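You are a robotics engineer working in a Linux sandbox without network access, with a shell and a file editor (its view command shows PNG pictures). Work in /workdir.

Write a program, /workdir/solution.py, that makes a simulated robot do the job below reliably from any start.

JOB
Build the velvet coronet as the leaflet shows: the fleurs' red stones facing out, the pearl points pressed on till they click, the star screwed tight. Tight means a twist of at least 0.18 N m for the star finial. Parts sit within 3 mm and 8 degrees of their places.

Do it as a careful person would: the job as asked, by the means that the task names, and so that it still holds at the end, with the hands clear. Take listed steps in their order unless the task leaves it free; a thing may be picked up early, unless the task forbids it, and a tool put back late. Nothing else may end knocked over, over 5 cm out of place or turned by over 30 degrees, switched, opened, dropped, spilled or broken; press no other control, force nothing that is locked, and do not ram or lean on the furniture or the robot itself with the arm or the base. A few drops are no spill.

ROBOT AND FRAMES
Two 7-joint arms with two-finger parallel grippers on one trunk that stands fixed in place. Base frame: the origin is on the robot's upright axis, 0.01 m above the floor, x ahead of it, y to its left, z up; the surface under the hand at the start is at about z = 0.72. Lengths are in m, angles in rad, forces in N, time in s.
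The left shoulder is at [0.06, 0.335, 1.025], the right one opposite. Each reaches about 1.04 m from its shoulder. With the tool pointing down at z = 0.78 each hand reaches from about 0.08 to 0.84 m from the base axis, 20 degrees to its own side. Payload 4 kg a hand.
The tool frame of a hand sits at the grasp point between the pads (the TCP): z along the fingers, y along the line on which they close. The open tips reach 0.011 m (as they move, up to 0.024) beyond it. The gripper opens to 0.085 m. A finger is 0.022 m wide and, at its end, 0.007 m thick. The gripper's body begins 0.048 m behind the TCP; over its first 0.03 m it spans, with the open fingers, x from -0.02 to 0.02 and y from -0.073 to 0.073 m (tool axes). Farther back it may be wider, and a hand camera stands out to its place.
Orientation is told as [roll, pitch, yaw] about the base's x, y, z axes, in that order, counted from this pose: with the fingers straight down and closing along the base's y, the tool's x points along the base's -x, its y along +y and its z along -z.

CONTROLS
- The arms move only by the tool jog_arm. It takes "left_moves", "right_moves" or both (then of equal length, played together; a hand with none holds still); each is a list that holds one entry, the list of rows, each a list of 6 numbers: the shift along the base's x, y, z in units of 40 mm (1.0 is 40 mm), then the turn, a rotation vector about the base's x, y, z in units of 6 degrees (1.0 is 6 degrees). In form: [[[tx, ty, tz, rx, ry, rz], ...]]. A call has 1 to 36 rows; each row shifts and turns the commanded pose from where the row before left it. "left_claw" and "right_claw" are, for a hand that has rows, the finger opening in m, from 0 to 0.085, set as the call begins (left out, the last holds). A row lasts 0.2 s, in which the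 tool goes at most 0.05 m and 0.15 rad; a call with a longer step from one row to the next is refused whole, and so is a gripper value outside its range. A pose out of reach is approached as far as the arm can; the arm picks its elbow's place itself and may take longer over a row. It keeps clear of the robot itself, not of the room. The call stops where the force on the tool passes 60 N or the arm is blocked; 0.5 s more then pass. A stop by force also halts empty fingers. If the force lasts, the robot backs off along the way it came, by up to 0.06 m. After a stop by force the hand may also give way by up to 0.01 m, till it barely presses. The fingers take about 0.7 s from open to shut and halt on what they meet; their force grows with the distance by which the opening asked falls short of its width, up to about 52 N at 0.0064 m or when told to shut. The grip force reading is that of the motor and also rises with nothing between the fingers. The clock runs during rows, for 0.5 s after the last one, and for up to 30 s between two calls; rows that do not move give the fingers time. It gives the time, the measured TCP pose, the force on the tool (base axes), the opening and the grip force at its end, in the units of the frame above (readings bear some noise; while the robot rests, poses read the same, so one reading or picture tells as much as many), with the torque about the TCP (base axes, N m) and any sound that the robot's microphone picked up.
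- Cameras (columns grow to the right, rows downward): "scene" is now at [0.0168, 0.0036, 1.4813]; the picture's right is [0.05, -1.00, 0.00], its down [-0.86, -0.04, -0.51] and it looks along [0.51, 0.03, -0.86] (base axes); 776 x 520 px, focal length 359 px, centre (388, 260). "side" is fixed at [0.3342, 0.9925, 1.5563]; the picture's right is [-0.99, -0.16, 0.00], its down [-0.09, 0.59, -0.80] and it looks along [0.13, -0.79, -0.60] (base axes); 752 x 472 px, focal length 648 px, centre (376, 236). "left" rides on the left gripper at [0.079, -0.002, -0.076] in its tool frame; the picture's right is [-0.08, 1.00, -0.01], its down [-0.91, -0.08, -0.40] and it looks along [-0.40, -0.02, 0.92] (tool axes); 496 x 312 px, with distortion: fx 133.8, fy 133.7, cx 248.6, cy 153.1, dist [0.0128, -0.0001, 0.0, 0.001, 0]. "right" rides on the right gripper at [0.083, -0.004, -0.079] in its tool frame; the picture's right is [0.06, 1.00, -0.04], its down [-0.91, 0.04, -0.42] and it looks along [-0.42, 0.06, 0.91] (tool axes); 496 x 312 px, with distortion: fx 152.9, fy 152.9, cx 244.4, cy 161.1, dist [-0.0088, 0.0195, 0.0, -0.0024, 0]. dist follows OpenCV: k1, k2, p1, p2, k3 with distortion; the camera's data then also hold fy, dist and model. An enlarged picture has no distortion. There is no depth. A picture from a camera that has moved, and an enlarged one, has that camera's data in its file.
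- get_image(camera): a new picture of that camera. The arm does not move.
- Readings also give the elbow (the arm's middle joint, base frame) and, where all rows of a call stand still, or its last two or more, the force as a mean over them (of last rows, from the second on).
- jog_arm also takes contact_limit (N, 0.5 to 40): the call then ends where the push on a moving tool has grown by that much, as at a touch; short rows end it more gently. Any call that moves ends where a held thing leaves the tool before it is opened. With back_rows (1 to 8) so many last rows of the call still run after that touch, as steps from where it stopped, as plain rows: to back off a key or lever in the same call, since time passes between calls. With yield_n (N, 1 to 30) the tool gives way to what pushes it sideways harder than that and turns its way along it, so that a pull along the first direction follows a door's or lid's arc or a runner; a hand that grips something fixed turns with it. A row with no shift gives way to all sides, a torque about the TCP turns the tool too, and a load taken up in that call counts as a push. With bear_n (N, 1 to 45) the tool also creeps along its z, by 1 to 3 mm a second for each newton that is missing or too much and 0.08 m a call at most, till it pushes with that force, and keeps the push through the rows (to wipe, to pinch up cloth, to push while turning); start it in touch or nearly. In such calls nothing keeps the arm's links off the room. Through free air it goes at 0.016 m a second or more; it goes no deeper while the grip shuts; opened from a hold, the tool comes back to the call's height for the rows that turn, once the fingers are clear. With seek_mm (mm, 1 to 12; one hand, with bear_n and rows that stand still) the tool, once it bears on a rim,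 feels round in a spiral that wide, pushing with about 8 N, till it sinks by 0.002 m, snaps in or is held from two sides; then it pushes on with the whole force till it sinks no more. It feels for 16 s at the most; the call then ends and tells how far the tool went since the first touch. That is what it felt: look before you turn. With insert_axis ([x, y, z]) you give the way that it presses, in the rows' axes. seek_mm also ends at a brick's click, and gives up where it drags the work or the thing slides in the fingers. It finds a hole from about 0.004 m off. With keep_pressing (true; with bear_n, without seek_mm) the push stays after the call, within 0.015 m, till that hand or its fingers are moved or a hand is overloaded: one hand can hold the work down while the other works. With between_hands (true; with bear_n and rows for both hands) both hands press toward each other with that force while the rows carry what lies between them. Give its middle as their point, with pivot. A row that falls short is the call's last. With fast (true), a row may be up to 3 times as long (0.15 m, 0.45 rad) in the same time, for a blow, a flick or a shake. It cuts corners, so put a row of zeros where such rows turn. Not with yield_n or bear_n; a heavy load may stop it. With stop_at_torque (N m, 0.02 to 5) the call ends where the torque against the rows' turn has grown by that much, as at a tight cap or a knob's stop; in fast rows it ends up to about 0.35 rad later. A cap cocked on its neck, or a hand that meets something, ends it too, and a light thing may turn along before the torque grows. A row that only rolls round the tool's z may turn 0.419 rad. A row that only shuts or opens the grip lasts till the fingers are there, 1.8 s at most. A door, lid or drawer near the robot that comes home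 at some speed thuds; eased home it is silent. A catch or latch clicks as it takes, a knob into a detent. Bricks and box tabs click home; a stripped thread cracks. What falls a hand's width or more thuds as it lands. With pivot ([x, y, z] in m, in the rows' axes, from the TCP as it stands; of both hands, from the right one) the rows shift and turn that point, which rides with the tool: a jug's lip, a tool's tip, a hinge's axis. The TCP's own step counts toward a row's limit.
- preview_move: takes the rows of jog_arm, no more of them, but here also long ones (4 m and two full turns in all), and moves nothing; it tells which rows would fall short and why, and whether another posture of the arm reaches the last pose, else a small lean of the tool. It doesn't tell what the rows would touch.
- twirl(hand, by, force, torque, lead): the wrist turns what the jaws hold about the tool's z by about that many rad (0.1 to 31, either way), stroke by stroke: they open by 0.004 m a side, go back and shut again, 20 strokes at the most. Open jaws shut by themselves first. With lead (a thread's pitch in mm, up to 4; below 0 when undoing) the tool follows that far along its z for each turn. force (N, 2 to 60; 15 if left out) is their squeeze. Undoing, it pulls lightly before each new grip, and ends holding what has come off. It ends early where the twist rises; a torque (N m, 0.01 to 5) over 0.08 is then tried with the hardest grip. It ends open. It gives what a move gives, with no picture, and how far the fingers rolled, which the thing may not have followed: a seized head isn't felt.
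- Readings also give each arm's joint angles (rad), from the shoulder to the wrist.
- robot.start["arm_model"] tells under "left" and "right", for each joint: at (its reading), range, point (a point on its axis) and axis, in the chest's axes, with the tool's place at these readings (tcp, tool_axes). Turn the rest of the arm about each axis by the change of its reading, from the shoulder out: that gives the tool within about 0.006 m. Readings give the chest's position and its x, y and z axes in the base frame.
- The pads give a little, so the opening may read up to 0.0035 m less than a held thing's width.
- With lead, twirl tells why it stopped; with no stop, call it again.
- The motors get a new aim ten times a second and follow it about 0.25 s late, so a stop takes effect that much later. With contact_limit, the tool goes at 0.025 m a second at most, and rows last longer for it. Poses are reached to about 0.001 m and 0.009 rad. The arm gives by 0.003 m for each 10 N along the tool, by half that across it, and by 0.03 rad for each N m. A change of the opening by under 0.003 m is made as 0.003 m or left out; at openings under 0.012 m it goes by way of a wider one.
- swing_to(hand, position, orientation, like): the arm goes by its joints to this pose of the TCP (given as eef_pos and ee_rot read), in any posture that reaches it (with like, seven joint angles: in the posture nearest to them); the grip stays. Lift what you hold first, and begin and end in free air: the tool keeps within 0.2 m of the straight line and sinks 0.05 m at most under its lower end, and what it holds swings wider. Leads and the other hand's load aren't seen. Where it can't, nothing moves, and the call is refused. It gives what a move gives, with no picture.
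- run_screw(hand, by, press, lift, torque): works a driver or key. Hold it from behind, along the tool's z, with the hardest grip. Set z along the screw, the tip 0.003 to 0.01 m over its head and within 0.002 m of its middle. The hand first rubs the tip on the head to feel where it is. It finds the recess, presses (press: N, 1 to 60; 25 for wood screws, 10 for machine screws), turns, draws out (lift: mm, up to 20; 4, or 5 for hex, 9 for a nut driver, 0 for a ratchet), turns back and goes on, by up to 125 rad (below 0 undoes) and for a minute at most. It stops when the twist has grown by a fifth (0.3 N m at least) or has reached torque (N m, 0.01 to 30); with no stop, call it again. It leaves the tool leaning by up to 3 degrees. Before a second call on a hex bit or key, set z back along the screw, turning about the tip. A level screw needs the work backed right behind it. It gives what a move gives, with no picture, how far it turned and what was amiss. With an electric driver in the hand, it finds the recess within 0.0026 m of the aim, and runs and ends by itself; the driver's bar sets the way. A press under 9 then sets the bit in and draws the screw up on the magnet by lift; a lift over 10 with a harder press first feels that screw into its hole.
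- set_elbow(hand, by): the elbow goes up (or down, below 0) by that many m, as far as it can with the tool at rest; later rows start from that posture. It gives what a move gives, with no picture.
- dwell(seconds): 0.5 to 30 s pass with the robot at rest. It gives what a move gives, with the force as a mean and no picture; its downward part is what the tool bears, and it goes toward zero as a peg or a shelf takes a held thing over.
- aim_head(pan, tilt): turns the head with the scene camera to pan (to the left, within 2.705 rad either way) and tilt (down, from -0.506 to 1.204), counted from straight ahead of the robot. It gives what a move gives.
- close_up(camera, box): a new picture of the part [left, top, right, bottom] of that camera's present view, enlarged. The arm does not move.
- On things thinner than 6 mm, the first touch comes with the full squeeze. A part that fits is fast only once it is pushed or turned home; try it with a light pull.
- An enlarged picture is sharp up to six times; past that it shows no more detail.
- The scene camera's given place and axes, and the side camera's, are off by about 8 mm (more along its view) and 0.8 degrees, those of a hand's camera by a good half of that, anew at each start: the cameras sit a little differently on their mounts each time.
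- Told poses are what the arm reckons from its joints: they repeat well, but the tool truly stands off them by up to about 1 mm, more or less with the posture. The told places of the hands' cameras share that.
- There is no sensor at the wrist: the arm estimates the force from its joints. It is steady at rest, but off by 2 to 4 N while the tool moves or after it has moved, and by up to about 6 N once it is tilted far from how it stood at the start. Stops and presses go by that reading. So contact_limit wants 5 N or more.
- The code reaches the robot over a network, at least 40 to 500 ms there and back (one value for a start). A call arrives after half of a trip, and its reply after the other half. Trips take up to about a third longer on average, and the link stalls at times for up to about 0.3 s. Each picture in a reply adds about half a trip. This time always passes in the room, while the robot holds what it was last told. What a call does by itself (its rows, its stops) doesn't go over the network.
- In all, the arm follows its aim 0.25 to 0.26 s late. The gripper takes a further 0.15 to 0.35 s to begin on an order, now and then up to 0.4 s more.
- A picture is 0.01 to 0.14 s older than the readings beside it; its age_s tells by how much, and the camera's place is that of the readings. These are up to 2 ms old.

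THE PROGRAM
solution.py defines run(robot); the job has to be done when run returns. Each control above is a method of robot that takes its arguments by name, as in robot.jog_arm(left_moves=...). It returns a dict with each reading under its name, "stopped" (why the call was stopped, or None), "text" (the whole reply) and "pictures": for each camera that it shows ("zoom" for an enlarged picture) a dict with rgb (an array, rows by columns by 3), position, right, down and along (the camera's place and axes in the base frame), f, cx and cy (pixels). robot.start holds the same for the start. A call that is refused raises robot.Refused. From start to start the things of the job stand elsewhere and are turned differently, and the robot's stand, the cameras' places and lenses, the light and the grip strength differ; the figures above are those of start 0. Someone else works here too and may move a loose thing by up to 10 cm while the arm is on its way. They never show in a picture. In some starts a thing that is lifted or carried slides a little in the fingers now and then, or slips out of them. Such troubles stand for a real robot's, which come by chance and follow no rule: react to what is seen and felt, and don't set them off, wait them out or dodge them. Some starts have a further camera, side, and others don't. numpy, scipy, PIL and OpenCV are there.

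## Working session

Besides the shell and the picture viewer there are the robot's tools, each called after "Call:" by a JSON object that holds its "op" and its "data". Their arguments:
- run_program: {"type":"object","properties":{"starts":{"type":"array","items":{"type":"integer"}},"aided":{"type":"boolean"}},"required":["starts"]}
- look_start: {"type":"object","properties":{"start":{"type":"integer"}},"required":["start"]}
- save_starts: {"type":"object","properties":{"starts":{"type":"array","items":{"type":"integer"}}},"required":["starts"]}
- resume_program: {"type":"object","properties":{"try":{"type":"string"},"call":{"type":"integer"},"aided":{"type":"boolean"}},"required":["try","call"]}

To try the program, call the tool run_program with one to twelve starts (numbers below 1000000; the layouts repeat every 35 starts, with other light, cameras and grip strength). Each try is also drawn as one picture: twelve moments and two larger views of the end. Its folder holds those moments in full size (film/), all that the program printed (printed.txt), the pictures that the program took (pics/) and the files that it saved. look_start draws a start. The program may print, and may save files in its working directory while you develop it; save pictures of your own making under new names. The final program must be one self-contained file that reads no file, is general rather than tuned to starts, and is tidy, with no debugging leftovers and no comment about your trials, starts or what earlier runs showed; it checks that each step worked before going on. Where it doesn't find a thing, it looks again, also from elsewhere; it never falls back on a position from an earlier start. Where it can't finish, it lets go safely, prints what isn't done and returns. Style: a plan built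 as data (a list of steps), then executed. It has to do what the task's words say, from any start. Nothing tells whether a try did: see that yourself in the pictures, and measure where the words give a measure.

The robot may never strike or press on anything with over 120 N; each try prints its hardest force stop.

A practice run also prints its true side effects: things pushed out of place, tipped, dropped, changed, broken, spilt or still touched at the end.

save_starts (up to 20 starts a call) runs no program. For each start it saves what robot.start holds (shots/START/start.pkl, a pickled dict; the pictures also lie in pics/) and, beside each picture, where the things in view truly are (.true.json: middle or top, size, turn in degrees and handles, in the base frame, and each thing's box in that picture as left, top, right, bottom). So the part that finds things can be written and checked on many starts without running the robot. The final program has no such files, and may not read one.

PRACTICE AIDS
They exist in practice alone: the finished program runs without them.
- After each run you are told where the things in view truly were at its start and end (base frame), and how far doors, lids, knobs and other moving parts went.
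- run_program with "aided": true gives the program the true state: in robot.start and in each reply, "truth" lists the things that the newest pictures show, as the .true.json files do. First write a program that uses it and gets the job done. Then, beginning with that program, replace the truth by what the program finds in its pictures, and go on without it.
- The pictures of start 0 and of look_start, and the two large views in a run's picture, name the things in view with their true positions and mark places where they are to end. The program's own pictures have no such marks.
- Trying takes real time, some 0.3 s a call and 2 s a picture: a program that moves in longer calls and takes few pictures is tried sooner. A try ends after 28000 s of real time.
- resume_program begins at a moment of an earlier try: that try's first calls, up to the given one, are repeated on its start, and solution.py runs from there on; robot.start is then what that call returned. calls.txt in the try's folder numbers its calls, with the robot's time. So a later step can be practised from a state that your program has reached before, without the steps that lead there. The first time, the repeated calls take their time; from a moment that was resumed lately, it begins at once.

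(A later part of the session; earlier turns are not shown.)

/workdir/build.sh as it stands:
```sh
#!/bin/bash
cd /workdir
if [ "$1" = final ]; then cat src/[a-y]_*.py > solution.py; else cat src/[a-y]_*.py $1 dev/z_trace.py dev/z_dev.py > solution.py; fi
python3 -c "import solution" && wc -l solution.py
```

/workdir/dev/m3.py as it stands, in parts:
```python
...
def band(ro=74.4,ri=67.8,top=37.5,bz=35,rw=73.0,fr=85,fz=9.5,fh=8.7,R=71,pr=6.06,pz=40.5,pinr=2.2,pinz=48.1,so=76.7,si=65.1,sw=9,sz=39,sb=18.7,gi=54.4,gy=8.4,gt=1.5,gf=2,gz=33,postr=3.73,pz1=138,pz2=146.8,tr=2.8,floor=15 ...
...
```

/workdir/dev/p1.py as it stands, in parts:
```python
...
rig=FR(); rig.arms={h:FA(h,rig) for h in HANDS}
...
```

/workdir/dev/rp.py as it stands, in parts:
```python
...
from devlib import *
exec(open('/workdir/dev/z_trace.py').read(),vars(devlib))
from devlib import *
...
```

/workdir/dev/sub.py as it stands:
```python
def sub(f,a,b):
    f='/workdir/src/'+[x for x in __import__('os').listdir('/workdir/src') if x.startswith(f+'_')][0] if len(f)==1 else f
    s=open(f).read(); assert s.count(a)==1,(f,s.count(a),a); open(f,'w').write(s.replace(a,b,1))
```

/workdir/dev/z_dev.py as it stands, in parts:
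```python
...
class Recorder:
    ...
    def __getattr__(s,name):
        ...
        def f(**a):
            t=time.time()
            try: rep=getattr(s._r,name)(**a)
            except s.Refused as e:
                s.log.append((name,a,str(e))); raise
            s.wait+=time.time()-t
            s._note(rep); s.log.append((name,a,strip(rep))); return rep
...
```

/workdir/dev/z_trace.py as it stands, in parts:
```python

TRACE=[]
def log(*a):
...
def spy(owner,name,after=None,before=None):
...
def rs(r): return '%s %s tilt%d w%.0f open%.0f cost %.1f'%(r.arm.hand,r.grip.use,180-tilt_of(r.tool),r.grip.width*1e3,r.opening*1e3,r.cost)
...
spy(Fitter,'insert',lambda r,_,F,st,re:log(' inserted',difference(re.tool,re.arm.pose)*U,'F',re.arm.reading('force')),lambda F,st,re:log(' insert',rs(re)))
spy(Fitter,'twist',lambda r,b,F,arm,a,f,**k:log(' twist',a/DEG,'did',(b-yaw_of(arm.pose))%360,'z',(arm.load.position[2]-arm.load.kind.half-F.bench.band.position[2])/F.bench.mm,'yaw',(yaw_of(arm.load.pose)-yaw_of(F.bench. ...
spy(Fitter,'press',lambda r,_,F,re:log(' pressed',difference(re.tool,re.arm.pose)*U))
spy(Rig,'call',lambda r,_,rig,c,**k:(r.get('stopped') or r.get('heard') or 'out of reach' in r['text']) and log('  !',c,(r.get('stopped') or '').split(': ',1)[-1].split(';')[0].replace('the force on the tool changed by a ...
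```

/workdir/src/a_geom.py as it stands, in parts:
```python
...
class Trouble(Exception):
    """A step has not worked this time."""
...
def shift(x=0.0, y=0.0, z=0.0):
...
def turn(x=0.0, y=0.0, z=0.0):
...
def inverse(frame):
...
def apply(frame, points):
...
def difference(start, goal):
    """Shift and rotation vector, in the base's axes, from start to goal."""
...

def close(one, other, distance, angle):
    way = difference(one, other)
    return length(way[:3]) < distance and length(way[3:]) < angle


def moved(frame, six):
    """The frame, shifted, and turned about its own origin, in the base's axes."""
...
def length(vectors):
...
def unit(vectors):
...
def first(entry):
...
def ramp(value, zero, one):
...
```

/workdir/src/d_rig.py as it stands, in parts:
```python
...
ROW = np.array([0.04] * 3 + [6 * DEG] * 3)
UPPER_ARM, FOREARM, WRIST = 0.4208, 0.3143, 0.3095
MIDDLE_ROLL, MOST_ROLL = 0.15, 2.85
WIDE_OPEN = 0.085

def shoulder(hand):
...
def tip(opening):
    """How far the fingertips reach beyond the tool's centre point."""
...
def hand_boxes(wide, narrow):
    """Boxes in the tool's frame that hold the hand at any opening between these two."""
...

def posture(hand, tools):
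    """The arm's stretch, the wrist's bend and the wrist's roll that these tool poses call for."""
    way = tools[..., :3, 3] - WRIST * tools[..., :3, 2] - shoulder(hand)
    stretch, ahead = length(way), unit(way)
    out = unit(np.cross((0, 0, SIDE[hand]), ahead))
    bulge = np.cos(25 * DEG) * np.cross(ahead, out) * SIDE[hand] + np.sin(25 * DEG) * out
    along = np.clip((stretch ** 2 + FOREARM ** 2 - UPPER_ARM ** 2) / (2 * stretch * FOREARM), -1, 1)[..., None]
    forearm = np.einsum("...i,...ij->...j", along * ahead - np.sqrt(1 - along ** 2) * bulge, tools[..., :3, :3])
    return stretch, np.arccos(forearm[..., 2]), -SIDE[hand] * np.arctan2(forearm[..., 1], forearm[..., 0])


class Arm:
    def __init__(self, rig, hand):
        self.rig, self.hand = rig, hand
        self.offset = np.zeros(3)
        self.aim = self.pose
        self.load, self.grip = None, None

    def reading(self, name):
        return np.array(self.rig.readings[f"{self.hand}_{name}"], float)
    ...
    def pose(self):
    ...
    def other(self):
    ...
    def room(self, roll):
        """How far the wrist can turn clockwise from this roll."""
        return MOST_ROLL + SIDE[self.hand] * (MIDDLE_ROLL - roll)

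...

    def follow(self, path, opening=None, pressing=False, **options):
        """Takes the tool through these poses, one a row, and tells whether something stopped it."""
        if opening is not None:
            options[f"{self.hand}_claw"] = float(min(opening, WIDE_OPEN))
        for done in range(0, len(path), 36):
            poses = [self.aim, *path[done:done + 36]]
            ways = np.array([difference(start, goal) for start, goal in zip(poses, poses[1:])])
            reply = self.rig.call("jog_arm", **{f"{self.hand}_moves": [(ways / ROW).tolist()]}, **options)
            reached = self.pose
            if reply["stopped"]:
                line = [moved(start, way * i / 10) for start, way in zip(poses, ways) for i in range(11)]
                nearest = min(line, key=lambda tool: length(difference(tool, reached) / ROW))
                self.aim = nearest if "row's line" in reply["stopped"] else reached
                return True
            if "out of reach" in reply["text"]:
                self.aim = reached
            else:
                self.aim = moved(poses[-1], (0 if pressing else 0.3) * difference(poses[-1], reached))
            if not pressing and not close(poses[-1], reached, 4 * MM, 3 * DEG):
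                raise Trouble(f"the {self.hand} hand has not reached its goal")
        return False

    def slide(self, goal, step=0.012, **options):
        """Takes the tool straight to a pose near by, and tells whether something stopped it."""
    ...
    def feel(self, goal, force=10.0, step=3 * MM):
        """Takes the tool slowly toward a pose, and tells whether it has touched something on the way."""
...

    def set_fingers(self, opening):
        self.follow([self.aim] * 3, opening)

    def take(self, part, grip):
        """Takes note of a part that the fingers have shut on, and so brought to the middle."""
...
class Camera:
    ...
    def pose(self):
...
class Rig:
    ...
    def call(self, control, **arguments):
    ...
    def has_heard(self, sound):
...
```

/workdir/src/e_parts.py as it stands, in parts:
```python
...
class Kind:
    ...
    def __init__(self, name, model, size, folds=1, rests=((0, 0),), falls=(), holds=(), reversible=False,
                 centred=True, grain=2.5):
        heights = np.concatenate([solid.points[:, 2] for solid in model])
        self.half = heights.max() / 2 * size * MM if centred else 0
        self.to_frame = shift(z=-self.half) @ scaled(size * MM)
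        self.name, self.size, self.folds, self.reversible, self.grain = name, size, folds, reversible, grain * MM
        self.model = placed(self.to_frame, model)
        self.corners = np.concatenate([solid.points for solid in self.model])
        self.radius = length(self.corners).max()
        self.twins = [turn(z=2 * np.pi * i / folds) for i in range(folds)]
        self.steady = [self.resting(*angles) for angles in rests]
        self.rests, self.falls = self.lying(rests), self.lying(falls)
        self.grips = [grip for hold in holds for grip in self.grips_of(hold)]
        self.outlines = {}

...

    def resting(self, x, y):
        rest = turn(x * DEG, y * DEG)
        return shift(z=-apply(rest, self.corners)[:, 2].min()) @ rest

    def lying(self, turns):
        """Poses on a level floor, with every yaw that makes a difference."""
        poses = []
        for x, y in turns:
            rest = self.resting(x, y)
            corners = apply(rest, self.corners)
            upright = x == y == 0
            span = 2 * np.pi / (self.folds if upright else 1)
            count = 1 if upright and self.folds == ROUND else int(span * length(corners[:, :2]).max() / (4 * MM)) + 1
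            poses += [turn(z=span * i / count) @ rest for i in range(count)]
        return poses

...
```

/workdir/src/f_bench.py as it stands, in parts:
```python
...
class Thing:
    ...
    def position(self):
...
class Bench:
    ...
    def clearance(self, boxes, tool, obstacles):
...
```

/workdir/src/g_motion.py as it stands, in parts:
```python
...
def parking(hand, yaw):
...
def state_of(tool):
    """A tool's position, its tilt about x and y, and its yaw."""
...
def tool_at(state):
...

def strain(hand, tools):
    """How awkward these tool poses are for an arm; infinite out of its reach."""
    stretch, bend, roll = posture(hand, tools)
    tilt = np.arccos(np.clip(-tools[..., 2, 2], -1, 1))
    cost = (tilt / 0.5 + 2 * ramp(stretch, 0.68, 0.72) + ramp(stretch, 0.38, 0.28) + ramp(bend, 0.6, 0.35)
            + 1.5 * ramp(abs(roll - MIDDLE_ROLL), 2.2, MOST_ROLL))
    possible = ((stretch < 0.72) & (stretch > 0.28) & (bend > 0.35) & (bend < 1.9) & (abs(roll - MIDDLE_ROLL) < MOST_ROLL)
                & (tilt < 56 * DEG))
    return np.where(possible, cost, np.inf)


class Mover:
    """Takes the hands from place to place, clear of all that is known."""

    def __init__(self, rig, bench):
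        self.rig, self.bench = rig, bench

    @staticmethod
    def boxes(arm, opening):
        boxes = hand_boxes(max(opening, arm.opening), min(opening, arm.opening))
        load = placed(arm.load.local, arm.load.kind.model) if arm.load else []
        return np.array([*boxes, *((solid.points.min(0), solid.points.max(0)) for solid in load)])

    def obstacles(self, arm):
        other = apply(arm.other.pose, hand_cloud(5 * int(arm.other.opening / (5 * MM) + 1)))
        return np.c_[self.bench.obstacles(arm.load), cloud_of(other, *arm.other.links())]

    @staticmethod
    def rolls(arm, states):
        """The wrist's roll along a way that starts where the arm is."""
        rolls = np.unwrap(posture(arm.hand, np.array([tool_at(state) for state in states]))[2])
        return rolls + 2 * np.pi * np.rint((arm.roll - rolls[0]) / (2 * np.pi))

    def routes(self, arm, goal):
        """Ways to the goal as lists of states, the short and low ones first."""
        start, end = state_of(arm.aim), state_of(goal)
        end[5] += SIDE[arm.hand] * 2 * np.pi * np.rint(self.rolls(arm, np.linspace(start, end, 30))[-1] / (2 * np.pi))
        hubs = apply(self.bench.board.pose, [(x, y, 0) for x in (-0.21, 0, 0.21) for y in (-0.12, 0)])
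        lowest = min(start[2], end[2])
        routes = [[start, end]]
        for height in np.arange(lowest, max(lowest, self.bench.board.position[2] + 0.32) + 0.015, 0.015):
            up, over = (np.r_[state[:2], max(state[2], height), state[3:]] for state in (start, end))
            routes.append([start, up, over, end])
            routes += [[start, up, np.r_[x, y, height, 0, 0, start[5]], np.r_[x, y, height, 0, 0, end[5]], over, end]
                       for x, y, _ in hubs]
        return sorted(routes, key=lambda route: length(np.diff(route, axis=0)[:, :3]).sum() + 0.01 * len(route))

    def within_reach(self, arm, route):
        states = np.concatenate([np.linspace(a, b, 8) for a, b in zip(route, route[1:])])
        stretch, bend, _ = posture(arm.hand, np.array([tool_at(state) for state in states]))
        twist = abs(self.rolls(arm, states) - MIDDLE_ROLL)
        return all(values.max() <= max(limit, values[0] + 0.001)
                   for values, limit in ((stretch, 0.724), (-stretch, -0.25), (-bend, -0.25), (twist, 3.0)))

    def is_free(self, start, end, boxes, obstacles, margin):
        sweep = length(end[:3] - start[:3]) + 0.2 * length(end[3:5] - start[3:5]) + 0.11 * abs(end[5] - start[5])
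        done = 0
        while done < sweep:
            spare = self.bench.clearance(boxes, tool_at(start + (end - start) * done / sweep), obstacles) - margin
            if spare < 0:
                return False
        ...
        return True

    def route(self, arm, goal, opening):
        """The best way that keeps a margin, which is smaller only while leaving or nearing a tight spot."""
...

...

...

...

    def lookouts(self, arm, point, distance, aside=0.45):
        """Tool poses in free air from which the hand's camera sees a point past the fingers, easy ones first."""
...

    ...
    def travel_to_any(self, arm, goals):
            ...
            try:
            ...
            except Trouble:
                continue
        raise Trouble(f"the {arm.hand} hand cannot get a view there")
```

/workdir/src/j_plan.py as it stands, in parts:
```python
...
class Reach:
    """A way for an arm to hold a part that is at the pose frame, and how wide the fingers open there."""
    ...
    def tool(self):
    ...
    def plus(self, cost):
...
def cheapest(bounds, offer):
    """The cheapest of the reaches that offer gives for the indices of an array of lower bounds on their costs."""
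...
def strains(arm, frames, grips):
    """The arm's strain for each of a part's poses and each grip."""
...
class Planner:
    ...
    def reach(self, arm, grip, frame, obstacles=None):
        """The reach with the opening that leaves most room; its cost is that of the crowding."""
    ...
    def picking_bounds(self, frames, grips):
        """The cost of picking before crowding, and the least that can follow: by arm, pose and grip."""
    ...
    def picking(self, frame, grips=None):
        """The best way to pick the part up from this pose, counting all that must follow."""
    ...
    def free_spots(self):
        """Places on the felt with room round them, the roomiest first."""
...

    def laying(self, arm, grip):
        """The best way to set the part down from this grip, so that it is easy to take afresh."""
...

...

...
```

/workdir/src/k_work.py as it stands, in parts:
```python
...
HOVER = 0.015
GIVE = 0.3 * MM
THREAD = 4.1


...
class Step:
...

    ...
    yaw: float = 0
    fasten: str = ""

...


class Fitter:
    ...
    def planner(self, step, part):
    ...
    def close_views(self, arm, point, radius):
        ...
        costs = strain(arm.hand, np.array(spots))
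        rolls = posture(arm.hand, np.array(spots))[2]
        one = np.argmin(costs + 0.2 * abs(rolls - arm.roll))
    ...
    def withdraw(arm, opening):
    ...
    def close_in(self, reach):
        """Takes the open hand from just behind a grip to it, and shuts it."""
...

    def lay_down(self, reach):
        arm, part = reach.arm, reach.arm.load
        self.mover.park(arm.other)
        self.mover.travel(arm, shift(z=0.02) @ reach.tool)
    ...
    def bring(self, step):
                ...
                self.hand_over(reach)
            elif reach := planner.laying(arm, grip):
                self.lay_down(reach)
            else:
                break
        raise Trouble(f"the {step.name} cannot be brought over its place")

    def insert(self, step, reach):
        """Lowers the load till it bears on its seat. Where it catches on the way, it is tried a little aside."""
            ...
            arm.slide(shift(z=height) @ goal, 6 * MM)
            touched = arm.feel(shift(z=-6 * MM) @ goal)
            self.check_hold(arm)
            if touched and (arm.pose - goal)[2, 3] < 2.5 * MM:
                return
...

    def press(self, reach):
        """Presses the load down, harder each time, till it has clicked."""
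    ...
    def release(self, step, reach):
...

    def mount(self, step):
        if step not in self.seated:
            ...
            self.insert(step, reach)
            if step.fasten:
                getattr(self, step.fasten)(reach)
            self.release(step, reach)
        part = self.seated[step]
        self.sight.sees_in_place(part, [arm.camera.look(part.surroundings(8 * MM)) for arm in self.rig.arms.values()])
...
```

```bash
cd /workdir
python3 - <<'E'
import sys; sys.path.insert(0,'dev')
from sub import sub
s=open('src/d_rig.py').read()
a=s.index('def posture(hand, tools):'); b=s.index('class Arm:')
s=s[:a]+'''class Posture:
    """About how an arm stands, with its elbow up, at some tool poses.

    stretch is the distance from the shoulder to the wrist. swing, bend and roll
    are the wrist's three joints; twist is swing and roll together. Where the
    wrist is nearly straight or bent upward, only the twist is sure.
    """

    def __init__(self, hand, tools):
        side, way = SIDE[hand], tools[..., :3, 3] - WRIST * tools[..., :3, 2] - shoulder(hand)
        self.stretch, ahead = length(way), unit(way)
        hinge = unit(np.cross(ahead, (0, 0, 1)))
        cosine = np.clip((self.stretch ** 2 + FOREARM ** 2 - UPPER_ARM ** 2) / (2 * self.stretch * FOREARM), -1, 1)
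        forearm = cosine[..., None] * ahead + np.sqrt(1 - cosine ** 2)[..., None] * np.cross(ahead, hinge)
        wrist = np.stack([np.cross(hinge, forearm), hinge, forearm], -2) @ tools[..., :3, :3]
        self.bend = np.arccos(np.clip(wrist[..., 2, 2], -1, 1))
        self.swing = side * np.arctan2(-wrist[..., 1, 2], -wrist[..., 0, 2])
        self.sure = (self.bend > 0.3) & (abs(self.swing) < 1.9)
        twist = side * np.arctan2(wrist[..., 1, 0] - wrist[..., 0, 1], wrist[..., 0, 0] + wrist[..., 1, 1])
        self.roll = np.where(self.sure, -side * np.arctan2(wrist[..., 2, 1], wrist[..., 2, 0]), twist)
        self.twist = self.roll + self.swing * self.sure


def rows_of(poses):
    return np.array([difference(start, goal) for start, goal in zip(poses, poses[1:])]) / ROW


'''+s[b:]
open('src/d_rig.py','w').write(s)
sub('d','''MIDDLE_ROLL, MOST_ROLL = 0.15, 2.85
''','''MOST_ROLL = 2.85
GIVE = 0.7 * MM
''')
sub('d','''return MOST_ROLL + SIDE[self.hand] * (MIDDLE_ROLL - roll)''','''return MOST_ROLL - SIDE[self.hand] * roll''')
sub('d','''            ways = np.array([difference(start, goal) for start, goal in zip(poses, poses[1:])])
            reply = self.rig.call("jog_arm", **{f"{self.hand}_moves": [(ways / ROW).tolist()]}, **options)
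''','''            rows = rows_of(poses)
            reply = self.rig.call("jog_arm", **{f"{self.hand}_moves": [rows.tolist()]}, **options)
''')
sub('d','''[moved(start, way * i / 10) for start, way in zip(poses, ways) for i in range(11)]''','''[moved(start, row * ROW * i / 10) for start, row in zip(poses, rows) for i in range(11)]''')
sub('d','''    def follow(self, path, opening=None''','''    def can_follow(self, path):
        rows = rows_of([self.aim, *path[::-(len(path) // 36 + 1)][::-1]])
        return "fall short" not in self.rig.call("preview_move", **{f"{self.hand}_moves": [rows.tolist()]})["text"]

    def follow(self, path, opening=None''')
sub('d','''    def set_fingers(self, opening):''','''    def bear(self, force, done=lambda: False):
        """Presses straight down, harder and harder. The arm gives outward too, so its aim leans against that."""
        spot, idle = self.pose, self.reading("force")
        lean = np.r_[0.3 * unit((shoulder(self.hand) - spot[:3, 3])[:2]), -1, 0, 0, 0]
        depth, push = 0, np.zeros(3)
        while push[2] < force - 2 and depth < 2 * force * GIVE and (spot - self.pose)[2, 3] < 4 * MM and not done():
            depth += min(force - push[2], 7) * GIVE
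            if self.slide(moved(shift(z=(self.pose - spot)[2, 3]) @ spot, lean * depth), 3 * MM, pressing=True):
                break
            push, lean = self.reading("force") - idle, difference(self.pose, self.aim)
            lean[:2] += 0.5 * GIVE * push[:2]
            lean /= max(-lean[2], 0.7 * depth)

    def ease(self):
        """Stops pressing."""
        self.slide(self.pose, 6 * MM, pressing=True)

    def set_fingers(self, opening):''')
s=open('src/g_motion.py').read()
a=s.index('def strain(hand, tools):'); b=s.index('class Mover:')
s=s[:a]+'''def path_along(route):
    """Tool poses a row apart along a list of states, with a pause at each."""
    path = []
    for start, end in zip(route, route[1:]):
        way = end - start
        count = np.ceil(max(length(way[:3]) / 0.035, (length(way[3:5]) + abs(way[5])) / 0.145))
        if count:
            path += [tool_at(start + way * min(row / count, 1)) for row in np.arange(1, count + 2)]
    return path or [tool_at(route[-1])]


def strain(hand, tools):
    """How awkward these tool poses are for an arm; infinite out of its reach."""
    arm = Posture(hand, tools)
    tilt = np.arccos(np.clip(-tools[..., 2, 2], -1, 1))
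    cost = (tilt / 0.5 + 2 * ramp(arm.stretch, 0.68, 0.72) + ramp(arm.stretch, 0.38, 0.28)
            + 2 * np.maximum(ramp(arm.bend, 0.5, 0.2), ramp(abs(arm.swing), 1.3, 2.1))
            + 1.5 * ramp(abs(arm.roll), 2.2, MOST_ROLL))
    possible = ((arm.stretch < 0.72) & (arm.stretch > 0.28) & (arm.bend < 1.85) & (tilt < 56 * DEG)
                & (abs(arm.roll) < np.where(arm.sure, MOST_ROLL, 1.6)))
    return np.where(possible, cost, np.inf)


'''+s[b:]
a=s.index('    @staticmethod\n    def rolls('); b=s.index('        hubs = apply(')
s=s[:a]+'''    def routes(self, arm, goal):
        """Ways to the goal as lists of states, the short and low ones first. They turn the way that the wrist can."""
        start, end = state_of(arm.aim), state_of(goal)
        twists = Posture(arm.hand, np.array([tool_at(state) for state in np.linspace(start, end, 30)])).twist
        excess = np.unwrap(np.r_[arm.reading("joint angles")[[4, 6]].sum(), twists])[-1] - twists[-1]
        end[5] += SIDE[arm.hand] * excess
'''+s[b:]
a=s.index('    def within_reach('); b=s.index('    def is_free(')
s=s[:a]+'''    @staticmethod
    def within_reach(arm, route):
        states = np.concatenate([np.linspace(a, b, 8) for a, b in zip(route, route[1:])])
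        stretch = Posture(arm.hand, np.array([tool_at(state) for state in states])).stretch
        return 0.25 < stretch.min() and stretch.max() < max(0.724, stretch[0] + MM)

'''+s[b:]
a=s.index('    def route(self'); b=s.index('    def lookouts(')
s=s[:a]+'''    def free_routes(self, arm, goal, opening):
        """The ways that keep a margin, which is smaller only while leaving or nearing a tight spot."""
        boxes, obstacles = self.boxes(arm, opening), self.obstacles(arm)
        leaving, nearing = (self.bench.clearance(boxes, tool, obstacles) - 2 * MM for tool in (arm.aim, goal))
        routes = self.routes(arm, goal)

        @lru_cache(maxsize=None)
        def free(start, end, margin):
            return self.is_free(np.array(start), np.array(end), boxes, obstacles, margin)

        for margin in (12 * MM, 5 * MM):
            for route in routes:
                margins = [margin] * (len(route) - 1)
                if len(route) > 2:
                    margins[0], margins[-1] = min(margin, leaving), min(margin, nearing)
                if (all(free(tuple(a), tuple(b), least) for a, b, least in zip(route, route[1:], margins))
                        and self.within_reach(arm, route)):
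                    yield route

    def travel(self, arm, goal, opening=None):
        routes = self.free_routes(arm, goal, arm.opening if opening is None else opening)
        samples = (route for index, route in enumerate(routes) if np.sqrt(index).is_integer())
        path = next(filter(arm.can_follow, map(path_along, samples)), None)
        if not path:
            raise Trouble(f"the {arm.hand} hand has no free way")
        if arm.follow(path, opening):
            raise Trouble(f"the {arm.hand} hand was stopped on its way")

    def park(self, arm):
        spots = np.array([parking(arm.hand, yaw * DEG) for yaw in range(0, 360, 30)])
        if length(arm.pose[:3, 3] - spots[0, :3, 3]) > 0.01:
            costs = 3 * strain(arm.hand, spots) + abs(Posture(arm.hand, spots).roll - arm.roll)
            self.travel_to_any(arm, spots[np.argsort(costs)[::3]])

'''+s[b:]
s=s.replace('''                continue
        raise Trouble(f"the {arm.hand} hand cannot get a view there")''','''                continue
        raise Trouble(f"the {arm.hand} hand has no free way")''')
open('src/g_motion.py','w').write(s)

s=open('src/k_work.py').read()
s=s.replace('''GIVE = 0.3 * MM
THREAD = 4.1
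''','''THREAD, PITCH = 4.1, 0.8
''').replace("posture(arm.hand, np.array(spots))[2]","Posture(arm.hand, np.array(spots)).roll").replace("touched = arm.feel(shift(z=-6 * MM) @ goal)","touched = arm.feel(shift(z=-11 * MM) @ goal, 8)")
s=s.replace("if touched and (arm.pose - goal)[2, 3] < 2.5 * MM:","if touched and abs(arm.pose - goal)[2, 3] < 3 * MM:")
a=s.index('    def press(self, reach):'); b=s.index('    def mount(self')
s=s[:a]+'''    def release(self, arm, frame, opening):
        """Leaves the load on the band."""
        arm.ease()
        arm.load.put(frame, self.bench.band)
        arm.load = None
        self.withdraw(arm, opening)

    def has_clicked(self):
        return self.rig.has_heard("snap")

    def press(self, reach):
        """Presses the load down till it has clicked: in the fingers, and if that won't do, under their tips."""
        arm, part = reach.arm, reach.arm.load
        arm.bear(48, self.has_clicked)
        self.release(arm, reach.frame, reach.opening)
        for _ in range(3):
            if self.has_clicked():
                return
            top = pose(apply(part.pose, (0, 0, part.kind.half)), reach.tool[:3, :3]) @ shift(z=-tip(0))
            arm.set_fingers(0)
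            arm.slide(shift(z=8 * MM) @ top)
            arm.feel(shift(z=-8 * MM) @ top, 6, 2 * MM)
            arm.bear(52, self.has_clicked)
            arm.ease()
            arm.slide(top @ shift(z=-0.025))
        raise Trouble("the pearl point has not clicked")

    def twist(self, arm, angle, **options):
        """Turns the tool clockwise about the post while it keeps pressing, and tells whether something stopped it."""
        post, count = pose(self.bench.band.position), int(angle / 0.14) + 1
        lean = difference(arm.pose, arm.aim)
        return arm.follow([moved(post @ turn(z=-angle * (i + 1) / count) @ inverse(post) @ arm.pose, lean)
                           for i in range(count)], pressing=True, **options)

    def regrip(self, arm, height):
        """Lets go of the load on the post and takes it again from straight above, with room to turn on."""
        part = arm.load
        frame = shift(*self.bench.band.position[:2], height) @ turn(z=heading(part.pose))
        grip = min((grip for grip in part.kind.grips if grip.use == "fit"), key=lambda grip: grip.frame[2, 2])
        self.release(arm, frame, 0.02)
        rooms = [arm.room(Posture(arm.hand, frame @ twin @ grip.frame).roll) for twin in part.kind.twins]
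        frame = frame @ part.kind.twins[np.argmax([room * (room < 2 * MOST_ROLL) for room in rooms])]
        self.mover.travel(arm, frame @ grip.frame @ shift(z=-BACK_OFF))
        self.close_in(Reach(arm, grip, frame, 0.02))
        arm.take(part, grip)

    def tighten(self, arm):
        """Turns on in small steps till the load is tight and in line with the band, and tells whether it is tight."""
        arm.bear(32)
        for _ in range(12):
            self.twist(arm, 10 * DEG)
            if arm.reading("ft_torque")[2] > 0.9:
                break
        return arm.reading("ft_torque")[2] > 0.35

    def screw(self, reach):
        """Screws the load down stroke by stroke, bearing on it so that the band stays put, till it is tight."""
        arm, turned = reach.arm, 0
        while turned < 10 * 2 * np.pi:
            angle = np.clip(arm.room(arm.roll) - 0.3, 0.1, np.pi if turned else 1.5)
            arm.bear(20 if turned else 10)
            stopped = self.twist(arm, angle, stop_at_torque=0.25)
            turned += angle
            height = reach.frame[2, 3] - min(THREAD, PITCH * turned / (2 * np.pi)) * self.bench.mm
            self.regrip(arm, height)
            if stopped and self.tighten(arm):
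                return self.release(arm, arm.load.pose, 0.02)
            arm.ease()
        self.release(arm, arm.load.pose, 0.02)
        raise Trouble("the star does not get tight")

    def leave(self, reach):
        self.release(reach.arm, reach.frame, reach.opening)

'''+s[b:]
s=s.replace('''            if step.fasten:
                getattr(self, step.fasten)(reach)
            self.release(step, reach)
''','''            self.seated[step] = reach.arm.load
            getattr(self, step.fasten)(reach)
''').replace('fasten: str = ""','fasten: str = "leave"')
open('src/k_work.py','w').write(s)
sub('a','''def close(one''','''def heading(frame):
    return np.arctan2(frame[1, 0], frame[0, 0])


def close(one''')
s=open('dev/z_trace.py').read()
s=s.replace("lambda r,b,F,arm,a,f,**k:log(' twist'","lambda r,b,F,arm,a,**k:log(' twist'").replace("'T',float(r)","'T',float(arm.reading('ft_torque')[2])")
s=s.replace("spy(Fitter,'press',lambda r,_,F,re:log(' pressed',difference(re.tool,re.arm.pose)*U))","spy(Arm,'bear',lambda r,b,arm,f,*a:f>40 and log(' bear',difference(b,arm.pose)*U,'F',arm.reading('force')),lambda arm,*a:arm.pose)")
s=s.replace("or 'out of reach' in r['text'])","or 'out of reach' in r['text'] or 'fall short' in r['text'])").replace("if 'reach' in l]","if 'reach' in l or 'short' in l]").replace("l[:110]","re_.sub(r'(, \\d+)+','',l)[:160]").replace("TRACE=[]","import re as re_\nTRACE=[]")
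open('dev/z_trace.py','w').write(s)
s=open('dev/z_dev.py').read()
s=s.replace("s.wait+=time.time()-t","s.wait+=time.time()-t; rep=dict(rep,real=time.time()-t)")
open('dev/z_dev.py','w').write(s)
E
grep -n "posture(\|MIDDLE_ROLL\|\.route(" src/*; sed -n 1,30p src/h_setup.py; cat dev/p1.py
```

```text
src/h_setup.py:109:    for spot in sorted((spots[index] for index in chosen), key=lambda tool: -posture(arm.hand, tool)[2]):


# ---------------------------------------------------------------- getting one's bearings

def clear_the_view(rig):
    """Puts both hands aside with their elbows up."""
    for hand, arm in rig.arms.items():
        yaw = SIDE[hand] * np.pi / 2
        spot = parking(hand, yaw)[:3, 3]
        arm.slide(shift(z=max(spot[2] - arm.pose[2, 3], 0)) @ arm.pose, 0.03)
        rig.call("swing_to", hand=hand, position=spot.tolist(), orientation=[0, 0, yaw], like=PARKING_JOINTS)
        arm.aim = arm.pose


def fit_pose(model, views, frame, doubt, reach, spacing=3.0, axes=np.eye(4)):
    """The pose near frame at which the model best fits the views, and that fit. The doubt is along these axes."""
    def posed(six):
        return moved(frame, along(axes, six))

    terms = [(model, view, lambda six, to_camera=inverse(view.pose): to_camera @ posed(six)) for view in views]
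    result = fit(terms, doubt, reach, spacing=spacing)
    return posed(result.values), result


def upright(across, up, yaw):
    """The doubt in the pose of a thing that stands level."""
    return across, across, up, 1e-4, 1e-4, yaw


def find_band(kind, view, near, reach, heights=(0,), yaws=(0,), cell=1.5 * MM):
from devlib import *
class FA:
    def __init__(s,h,rig): s.hand=h; s.rig=rig
    other=property(lambda s:s.rig.arms[OTHER[s.hand]])
class FR: pass
rig=FR(); rig.arms={h:FA(h,rig) for h in HANDS}
def tilt(T): return int(round(np.degrees(np.arccos(np.clip(-T[2,2],-1,1)))))
for s in map(int,sys.argv[1:]):
    b,v,T=overview(s); F=Fitter(rig,b); c=f'../cache/p{s}.pkl'
    if not os.path.exists(c): F.sight.survey(v); pickle.dump([p.local for p in b.parts],open(c,'wb'))
    for p,l in zip(b.parts,pickle.load(open(c,'rb'))): p.local=l
    out='%d:'%s; t0=time.time()
    for st in PLAN:
        t=time.time()
        o=[(F.planner(st,p).picking(p.kind.standard(p.pose)),p) for p in b.loose(st.name) if p.known]
        if not o: out+=' MISS'; continue
        r,p=min(o,key=lambda e:e[0].cost)
        out+=' %s:'%st.name[:2]+('%s%s%d/%.1f'%(r.arm.hand[0].upper(),r.grip.use[0],tilt(r.tool),r.cost) if r else 'NONE')
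        if r and r.cost>10: l=F.planner(st,p).laying(r.arm,r.grip); out+='>%.1f'%l.cost
        if time.time()-t>8: out+='(%ds)'%(time.time()-t)
        p.put(F.seat(st),b.band)
        if os.environ.get('V'): print(out[-24:],flush=True)
    print(out,'%ds'%(time.time()-t0),flush=True)
```

```bash
cd /workdir && sed -i 's/-posture(arm.hand, tool)\[2\]/-Posture(arm.hand, tool).roll/' src/h_setup.py && cat > dev/k2.py <<'E'
from devlib import *
rows=[]
w=lambda a:(a+np.pi)%(2*np.pi)-np.pi
for run in sys.argv[1:]:
    st,log=pickle.load(open(f'/workdir/runs/{run}/rec.pkl','rb'))
    last=None
    for i,(n,a,r) in enumerate([l[:3] for l in log]):
        if n!='jog_arm' or isinstance(r,str): continue
        h='left' if 'left_moves' in a else 'right'
        T=pose(r[h+'_eef_pos'],Rotation.from_euler('xyz',r[h+'_ee_rot']).as_matrix())@DOWN
        if last is not None and close(T,last,.06,.1): continue
        last=T; P=Posture(h,T); J=np.array(r[h+'_joint angles'])
        rows.append((J[4]+J[6]-P.twist,(J[4]-P.swing)*P.sure,(J[6]-P.roll)*P.sure,abs(J[5])-P.bend))
print(len(rows),np.percentile(rows,[0,2,50,98,100],axis=0).T)
E
cd dev; export OMP_NUM_THREADS=1; python3 k2.py 015_start0 015_start1 015_start7 015_start9; (python3 p1.py 0 1 2 > /tmp/a0 2>&1 & python3 p1.py 6 8 12 >/tmp/a1 2>&1; wait); cat /tmp/a0 /tmp/a1
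```

```text
572 [[-6.786 -0.236  0.005  0.307  6.406]
 [-1.214 -0.725  0.027  0.828  1.1  ]
 [-5.766 -0.746 -0.024  0.487  6.06 ]
 [-0.288 -0.116  0.007  0.247  0.533]]
0: fl:Rf30/2.1 fl:Rf30/2.1 fl:Lf30/2.3 fl:Rf31/2.4 pe:Lf1/0.0(9s) pe:Rf0/0.1(8s) pe:Lp3/4.6(10s) pe:Rp10/5.0 do:Lf0/0.5 si:Lf0/0.0 go:Lf0/0.0 co:Lf1/2.5 or:Lf2/0.1 st:Lp24/12.0>5.8 39s
1: fl:Lf28/3.4 fl:Lf30/2.1 fl:Lf30/2.8 fl:Lf31/2.2 pe:Rf0/0.1 pe:Rp2/4.4 pe:Lp12/4.9 pe:Rp10/6.2 do:Lf0/0.5 si:Lf0/0.0 go:Lf0/0.0 co:Rf2/2.4 or:Rf1/0.4 st:Rs8/12.9>5.4 23s
2: fl:Rf4/1.9 fl:Lf1/1.7 fl:Rf3/1.8 fl:Rf3/1.8 pe:Rf0/0.2 pe:Rf43/4.3(9s) pe:Rp14/5.6(9s) pe:Rs1/10.9>4.9 do:Lf0/0.6 si:Lf0/0.0 go:Lf0/0.0 co:Lf3/1.9 or:Rf2/0.3 st:Rs20/13.3>inf 34s
6: fl:Rf14/4.0 fl:Lf30/2.1 fl:Rf31/2.4 fl:Rf15/2.4 pe:Rp2/5.8(13s) pe:Rp2/4.7(11s) pe:Rp4/5.0 pe:Rs16/13.5>5.9 do:Lf15/1.5 si:Lf1/0.7 go:Lf1/0.4 co:Rf14/3.1 or:Rf14/1.2 st:Rs40/14.8>inf 35s
8: fl:Rf0/1.6 fl:Rf1/1.5 fl:Rf1/1.6 fl:Lf1/1.6 pe:Rp20/7.2(8s) pe:Rs2/10.9>4.5 pe:Rs2/11.8>4.6 pe:Rs30/13.0>5.9 do:Rf0/0.6 si:Lf1/0.0 go:Lf0/0.0 co:Rf9/2.1 or:Rf1/0.1 st:Rp27/5.0 23s
12: fl:Rf29/2.3 fl:Rf29/2.3 fl:Lf31/4.7 fl:Rf30/3.5 pe:Lp2/4.4(9s) pe:Rp2/5.7(12s) pe:Lp2/5.1 pe:Lp2/4.4 do:Lf1/1.3 si:Lf30/2.4 go:Rf45/3.7 co:Lf7/3.0 or:Lf15/1.7 st:Rs38/14.8>6.8 33s
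```

```bash
cd /workdir && python3 - <<'E'
import sys; sys.path.insert(0,'dev')
from sub import sub
s=open('src/j_plan.py').read()
a=s.index('    def laying(')
s=s[:a]+'''    def laying(self, arm, grip, rests):
        """The best way to set the part down from this grip in one of these rests, so that it is easy to take afresh."""
        fingers = hand_boxes(grip.width, grip.width)[:, BOX_CORNERS, range(3)]
        rests = [shift(z=MM - min(apply(rest @ grip.frame, fingers)[..., 2].min(), 0)) @ rest for rest in rests]
        frames = [pose(spot) @ turn(z=yaw * DEG) @ rest for spot in self.free_spots() for yaw in range(0, 360, 45)
                  for rest in rests]
        drops = np.array([apply(frame, self.kind.corners)[:, 2].min() for frame in frames]) - self.bench.board.position[2]
        own = strains(arm, frames, [grip])[:, 0] + drops / MM
        useful = [other for other in self.kind.grips if other.use != "shift"]
        bounds = own + np.add(*self.picking_bounds(frames, useful)).min((0, 2))

        def offer(index):
            reach = self.reach(arm, grip, frames[index])
            return reach and reach.plus(own[index] + min(self.picking(frames[index], useful).cost, 30))

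        return cheapest(np.minimum(bounds + 2, own + 30), offer)
'''
open('src/j_plan.py','w').write(s)
sub('e','''        self.steady = [self.resting(*angles) for angles in rests]
''','''        self.steady = [self.resting(turn(x * DEG, y * DEG)) @ twin
                       for x, y in rests for twin in self.twins[:1 if folds == ROUND else 2]]
''')
sub('e','''    def resting(self, x, y):
        rest = turn(x * DEG, y * DEG)
        return''','''    def resting(self, frame):
        """The pose, turned like this one, in which the part touches a level floor."""
        rest = pose(rotation=frame[:3, :3])
        return''')
sub('e','rest = self.resting(x, y)','rest = self.resting(turn(x * DEG, y * DEG))')
sub('k','''            elif reach := planner.laying(arm, grip):
                self.lay_down(reach)
            else:
                break
''','''            else:
                self.lay_down(arm, planner)
''')
sub('k','''    def lay_down(self, reach):
        arm, part = reach.arm, reach.arm.load
''','''    def lay_down(self, arm, planner):
        part, grip = arm.load, replace(arm.grip, frame=inverse(arm.load.local))
        reach = planner.laying(arm, grip, part.kind.steady)
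        if reach.cost > 40:
            reach = planner.laying(arm, grip, [part.kind.resting(part.pose)])
        if not reach:
            raise Trouble(f"there is no room to set the {part.kind.name} down")
''')
s=open('dev/z_trace.py').read()
import re
s=re.sub(r"spy\(Fitter,'lay_down'.*\n","spy(Planner,'laying',lambda re,_,P,*a:log(' laying',*((rs(re),apply(inverse(P.bench.board.pose),re.frame[:3,3])*1e3) if re else ['NONE'])))\n",s)
open('dev/z_trace.py','w').write(s)
s=open('dev/p1.py').read().replace("laying(r.arm,r.grip)","laying(r.arm,r.grip,p.kind.steady)"); open('dev/p1.py','w').write(s)
E
cd dev; export OMP_NUM_THREADS=1; (python3 p1.py 2 > /tmp/a0 2>&1 & python3 p1.py 6 >/tmp/a1 2>&1; wait); cat /tmp/a0 /tmp/a1; cd ..; ./build.sh
```

```text
2: fl:Rf4/1.9 fl:Lf1/1.7 fl:Rf3/1.8 fl:Rf3/1.8 pe:Rf0/0.2(8s) pe:Rf43/4.3(8s) pe:Rp14/5.6 pe:Rs1/10.9>5.6 do:Lf0/0.6 si:Lf0/0.0 go:Lf0/0.0 co:Lf3/1.9 or:Rf2/0.3 st:Rs20/13.3>8.9 31s
6: fl:Rf14/4.0 fl:Lf30/2.1 fl:Rf31/2.4 fl:Rf15/2.4 pe:Rp2/5.8(13s) pe:Rp2/4.7(9s) pe:Rp4/5.0 pe:Rs16/13.5>6.8 do:Lf15/1.5 si:Lf1/0.7 go:Lf1/0.4 co:Rf14/3.1 or:Rf14/1.2 st:Rs40/14.8>16.3 33s
2274 solution.py
```

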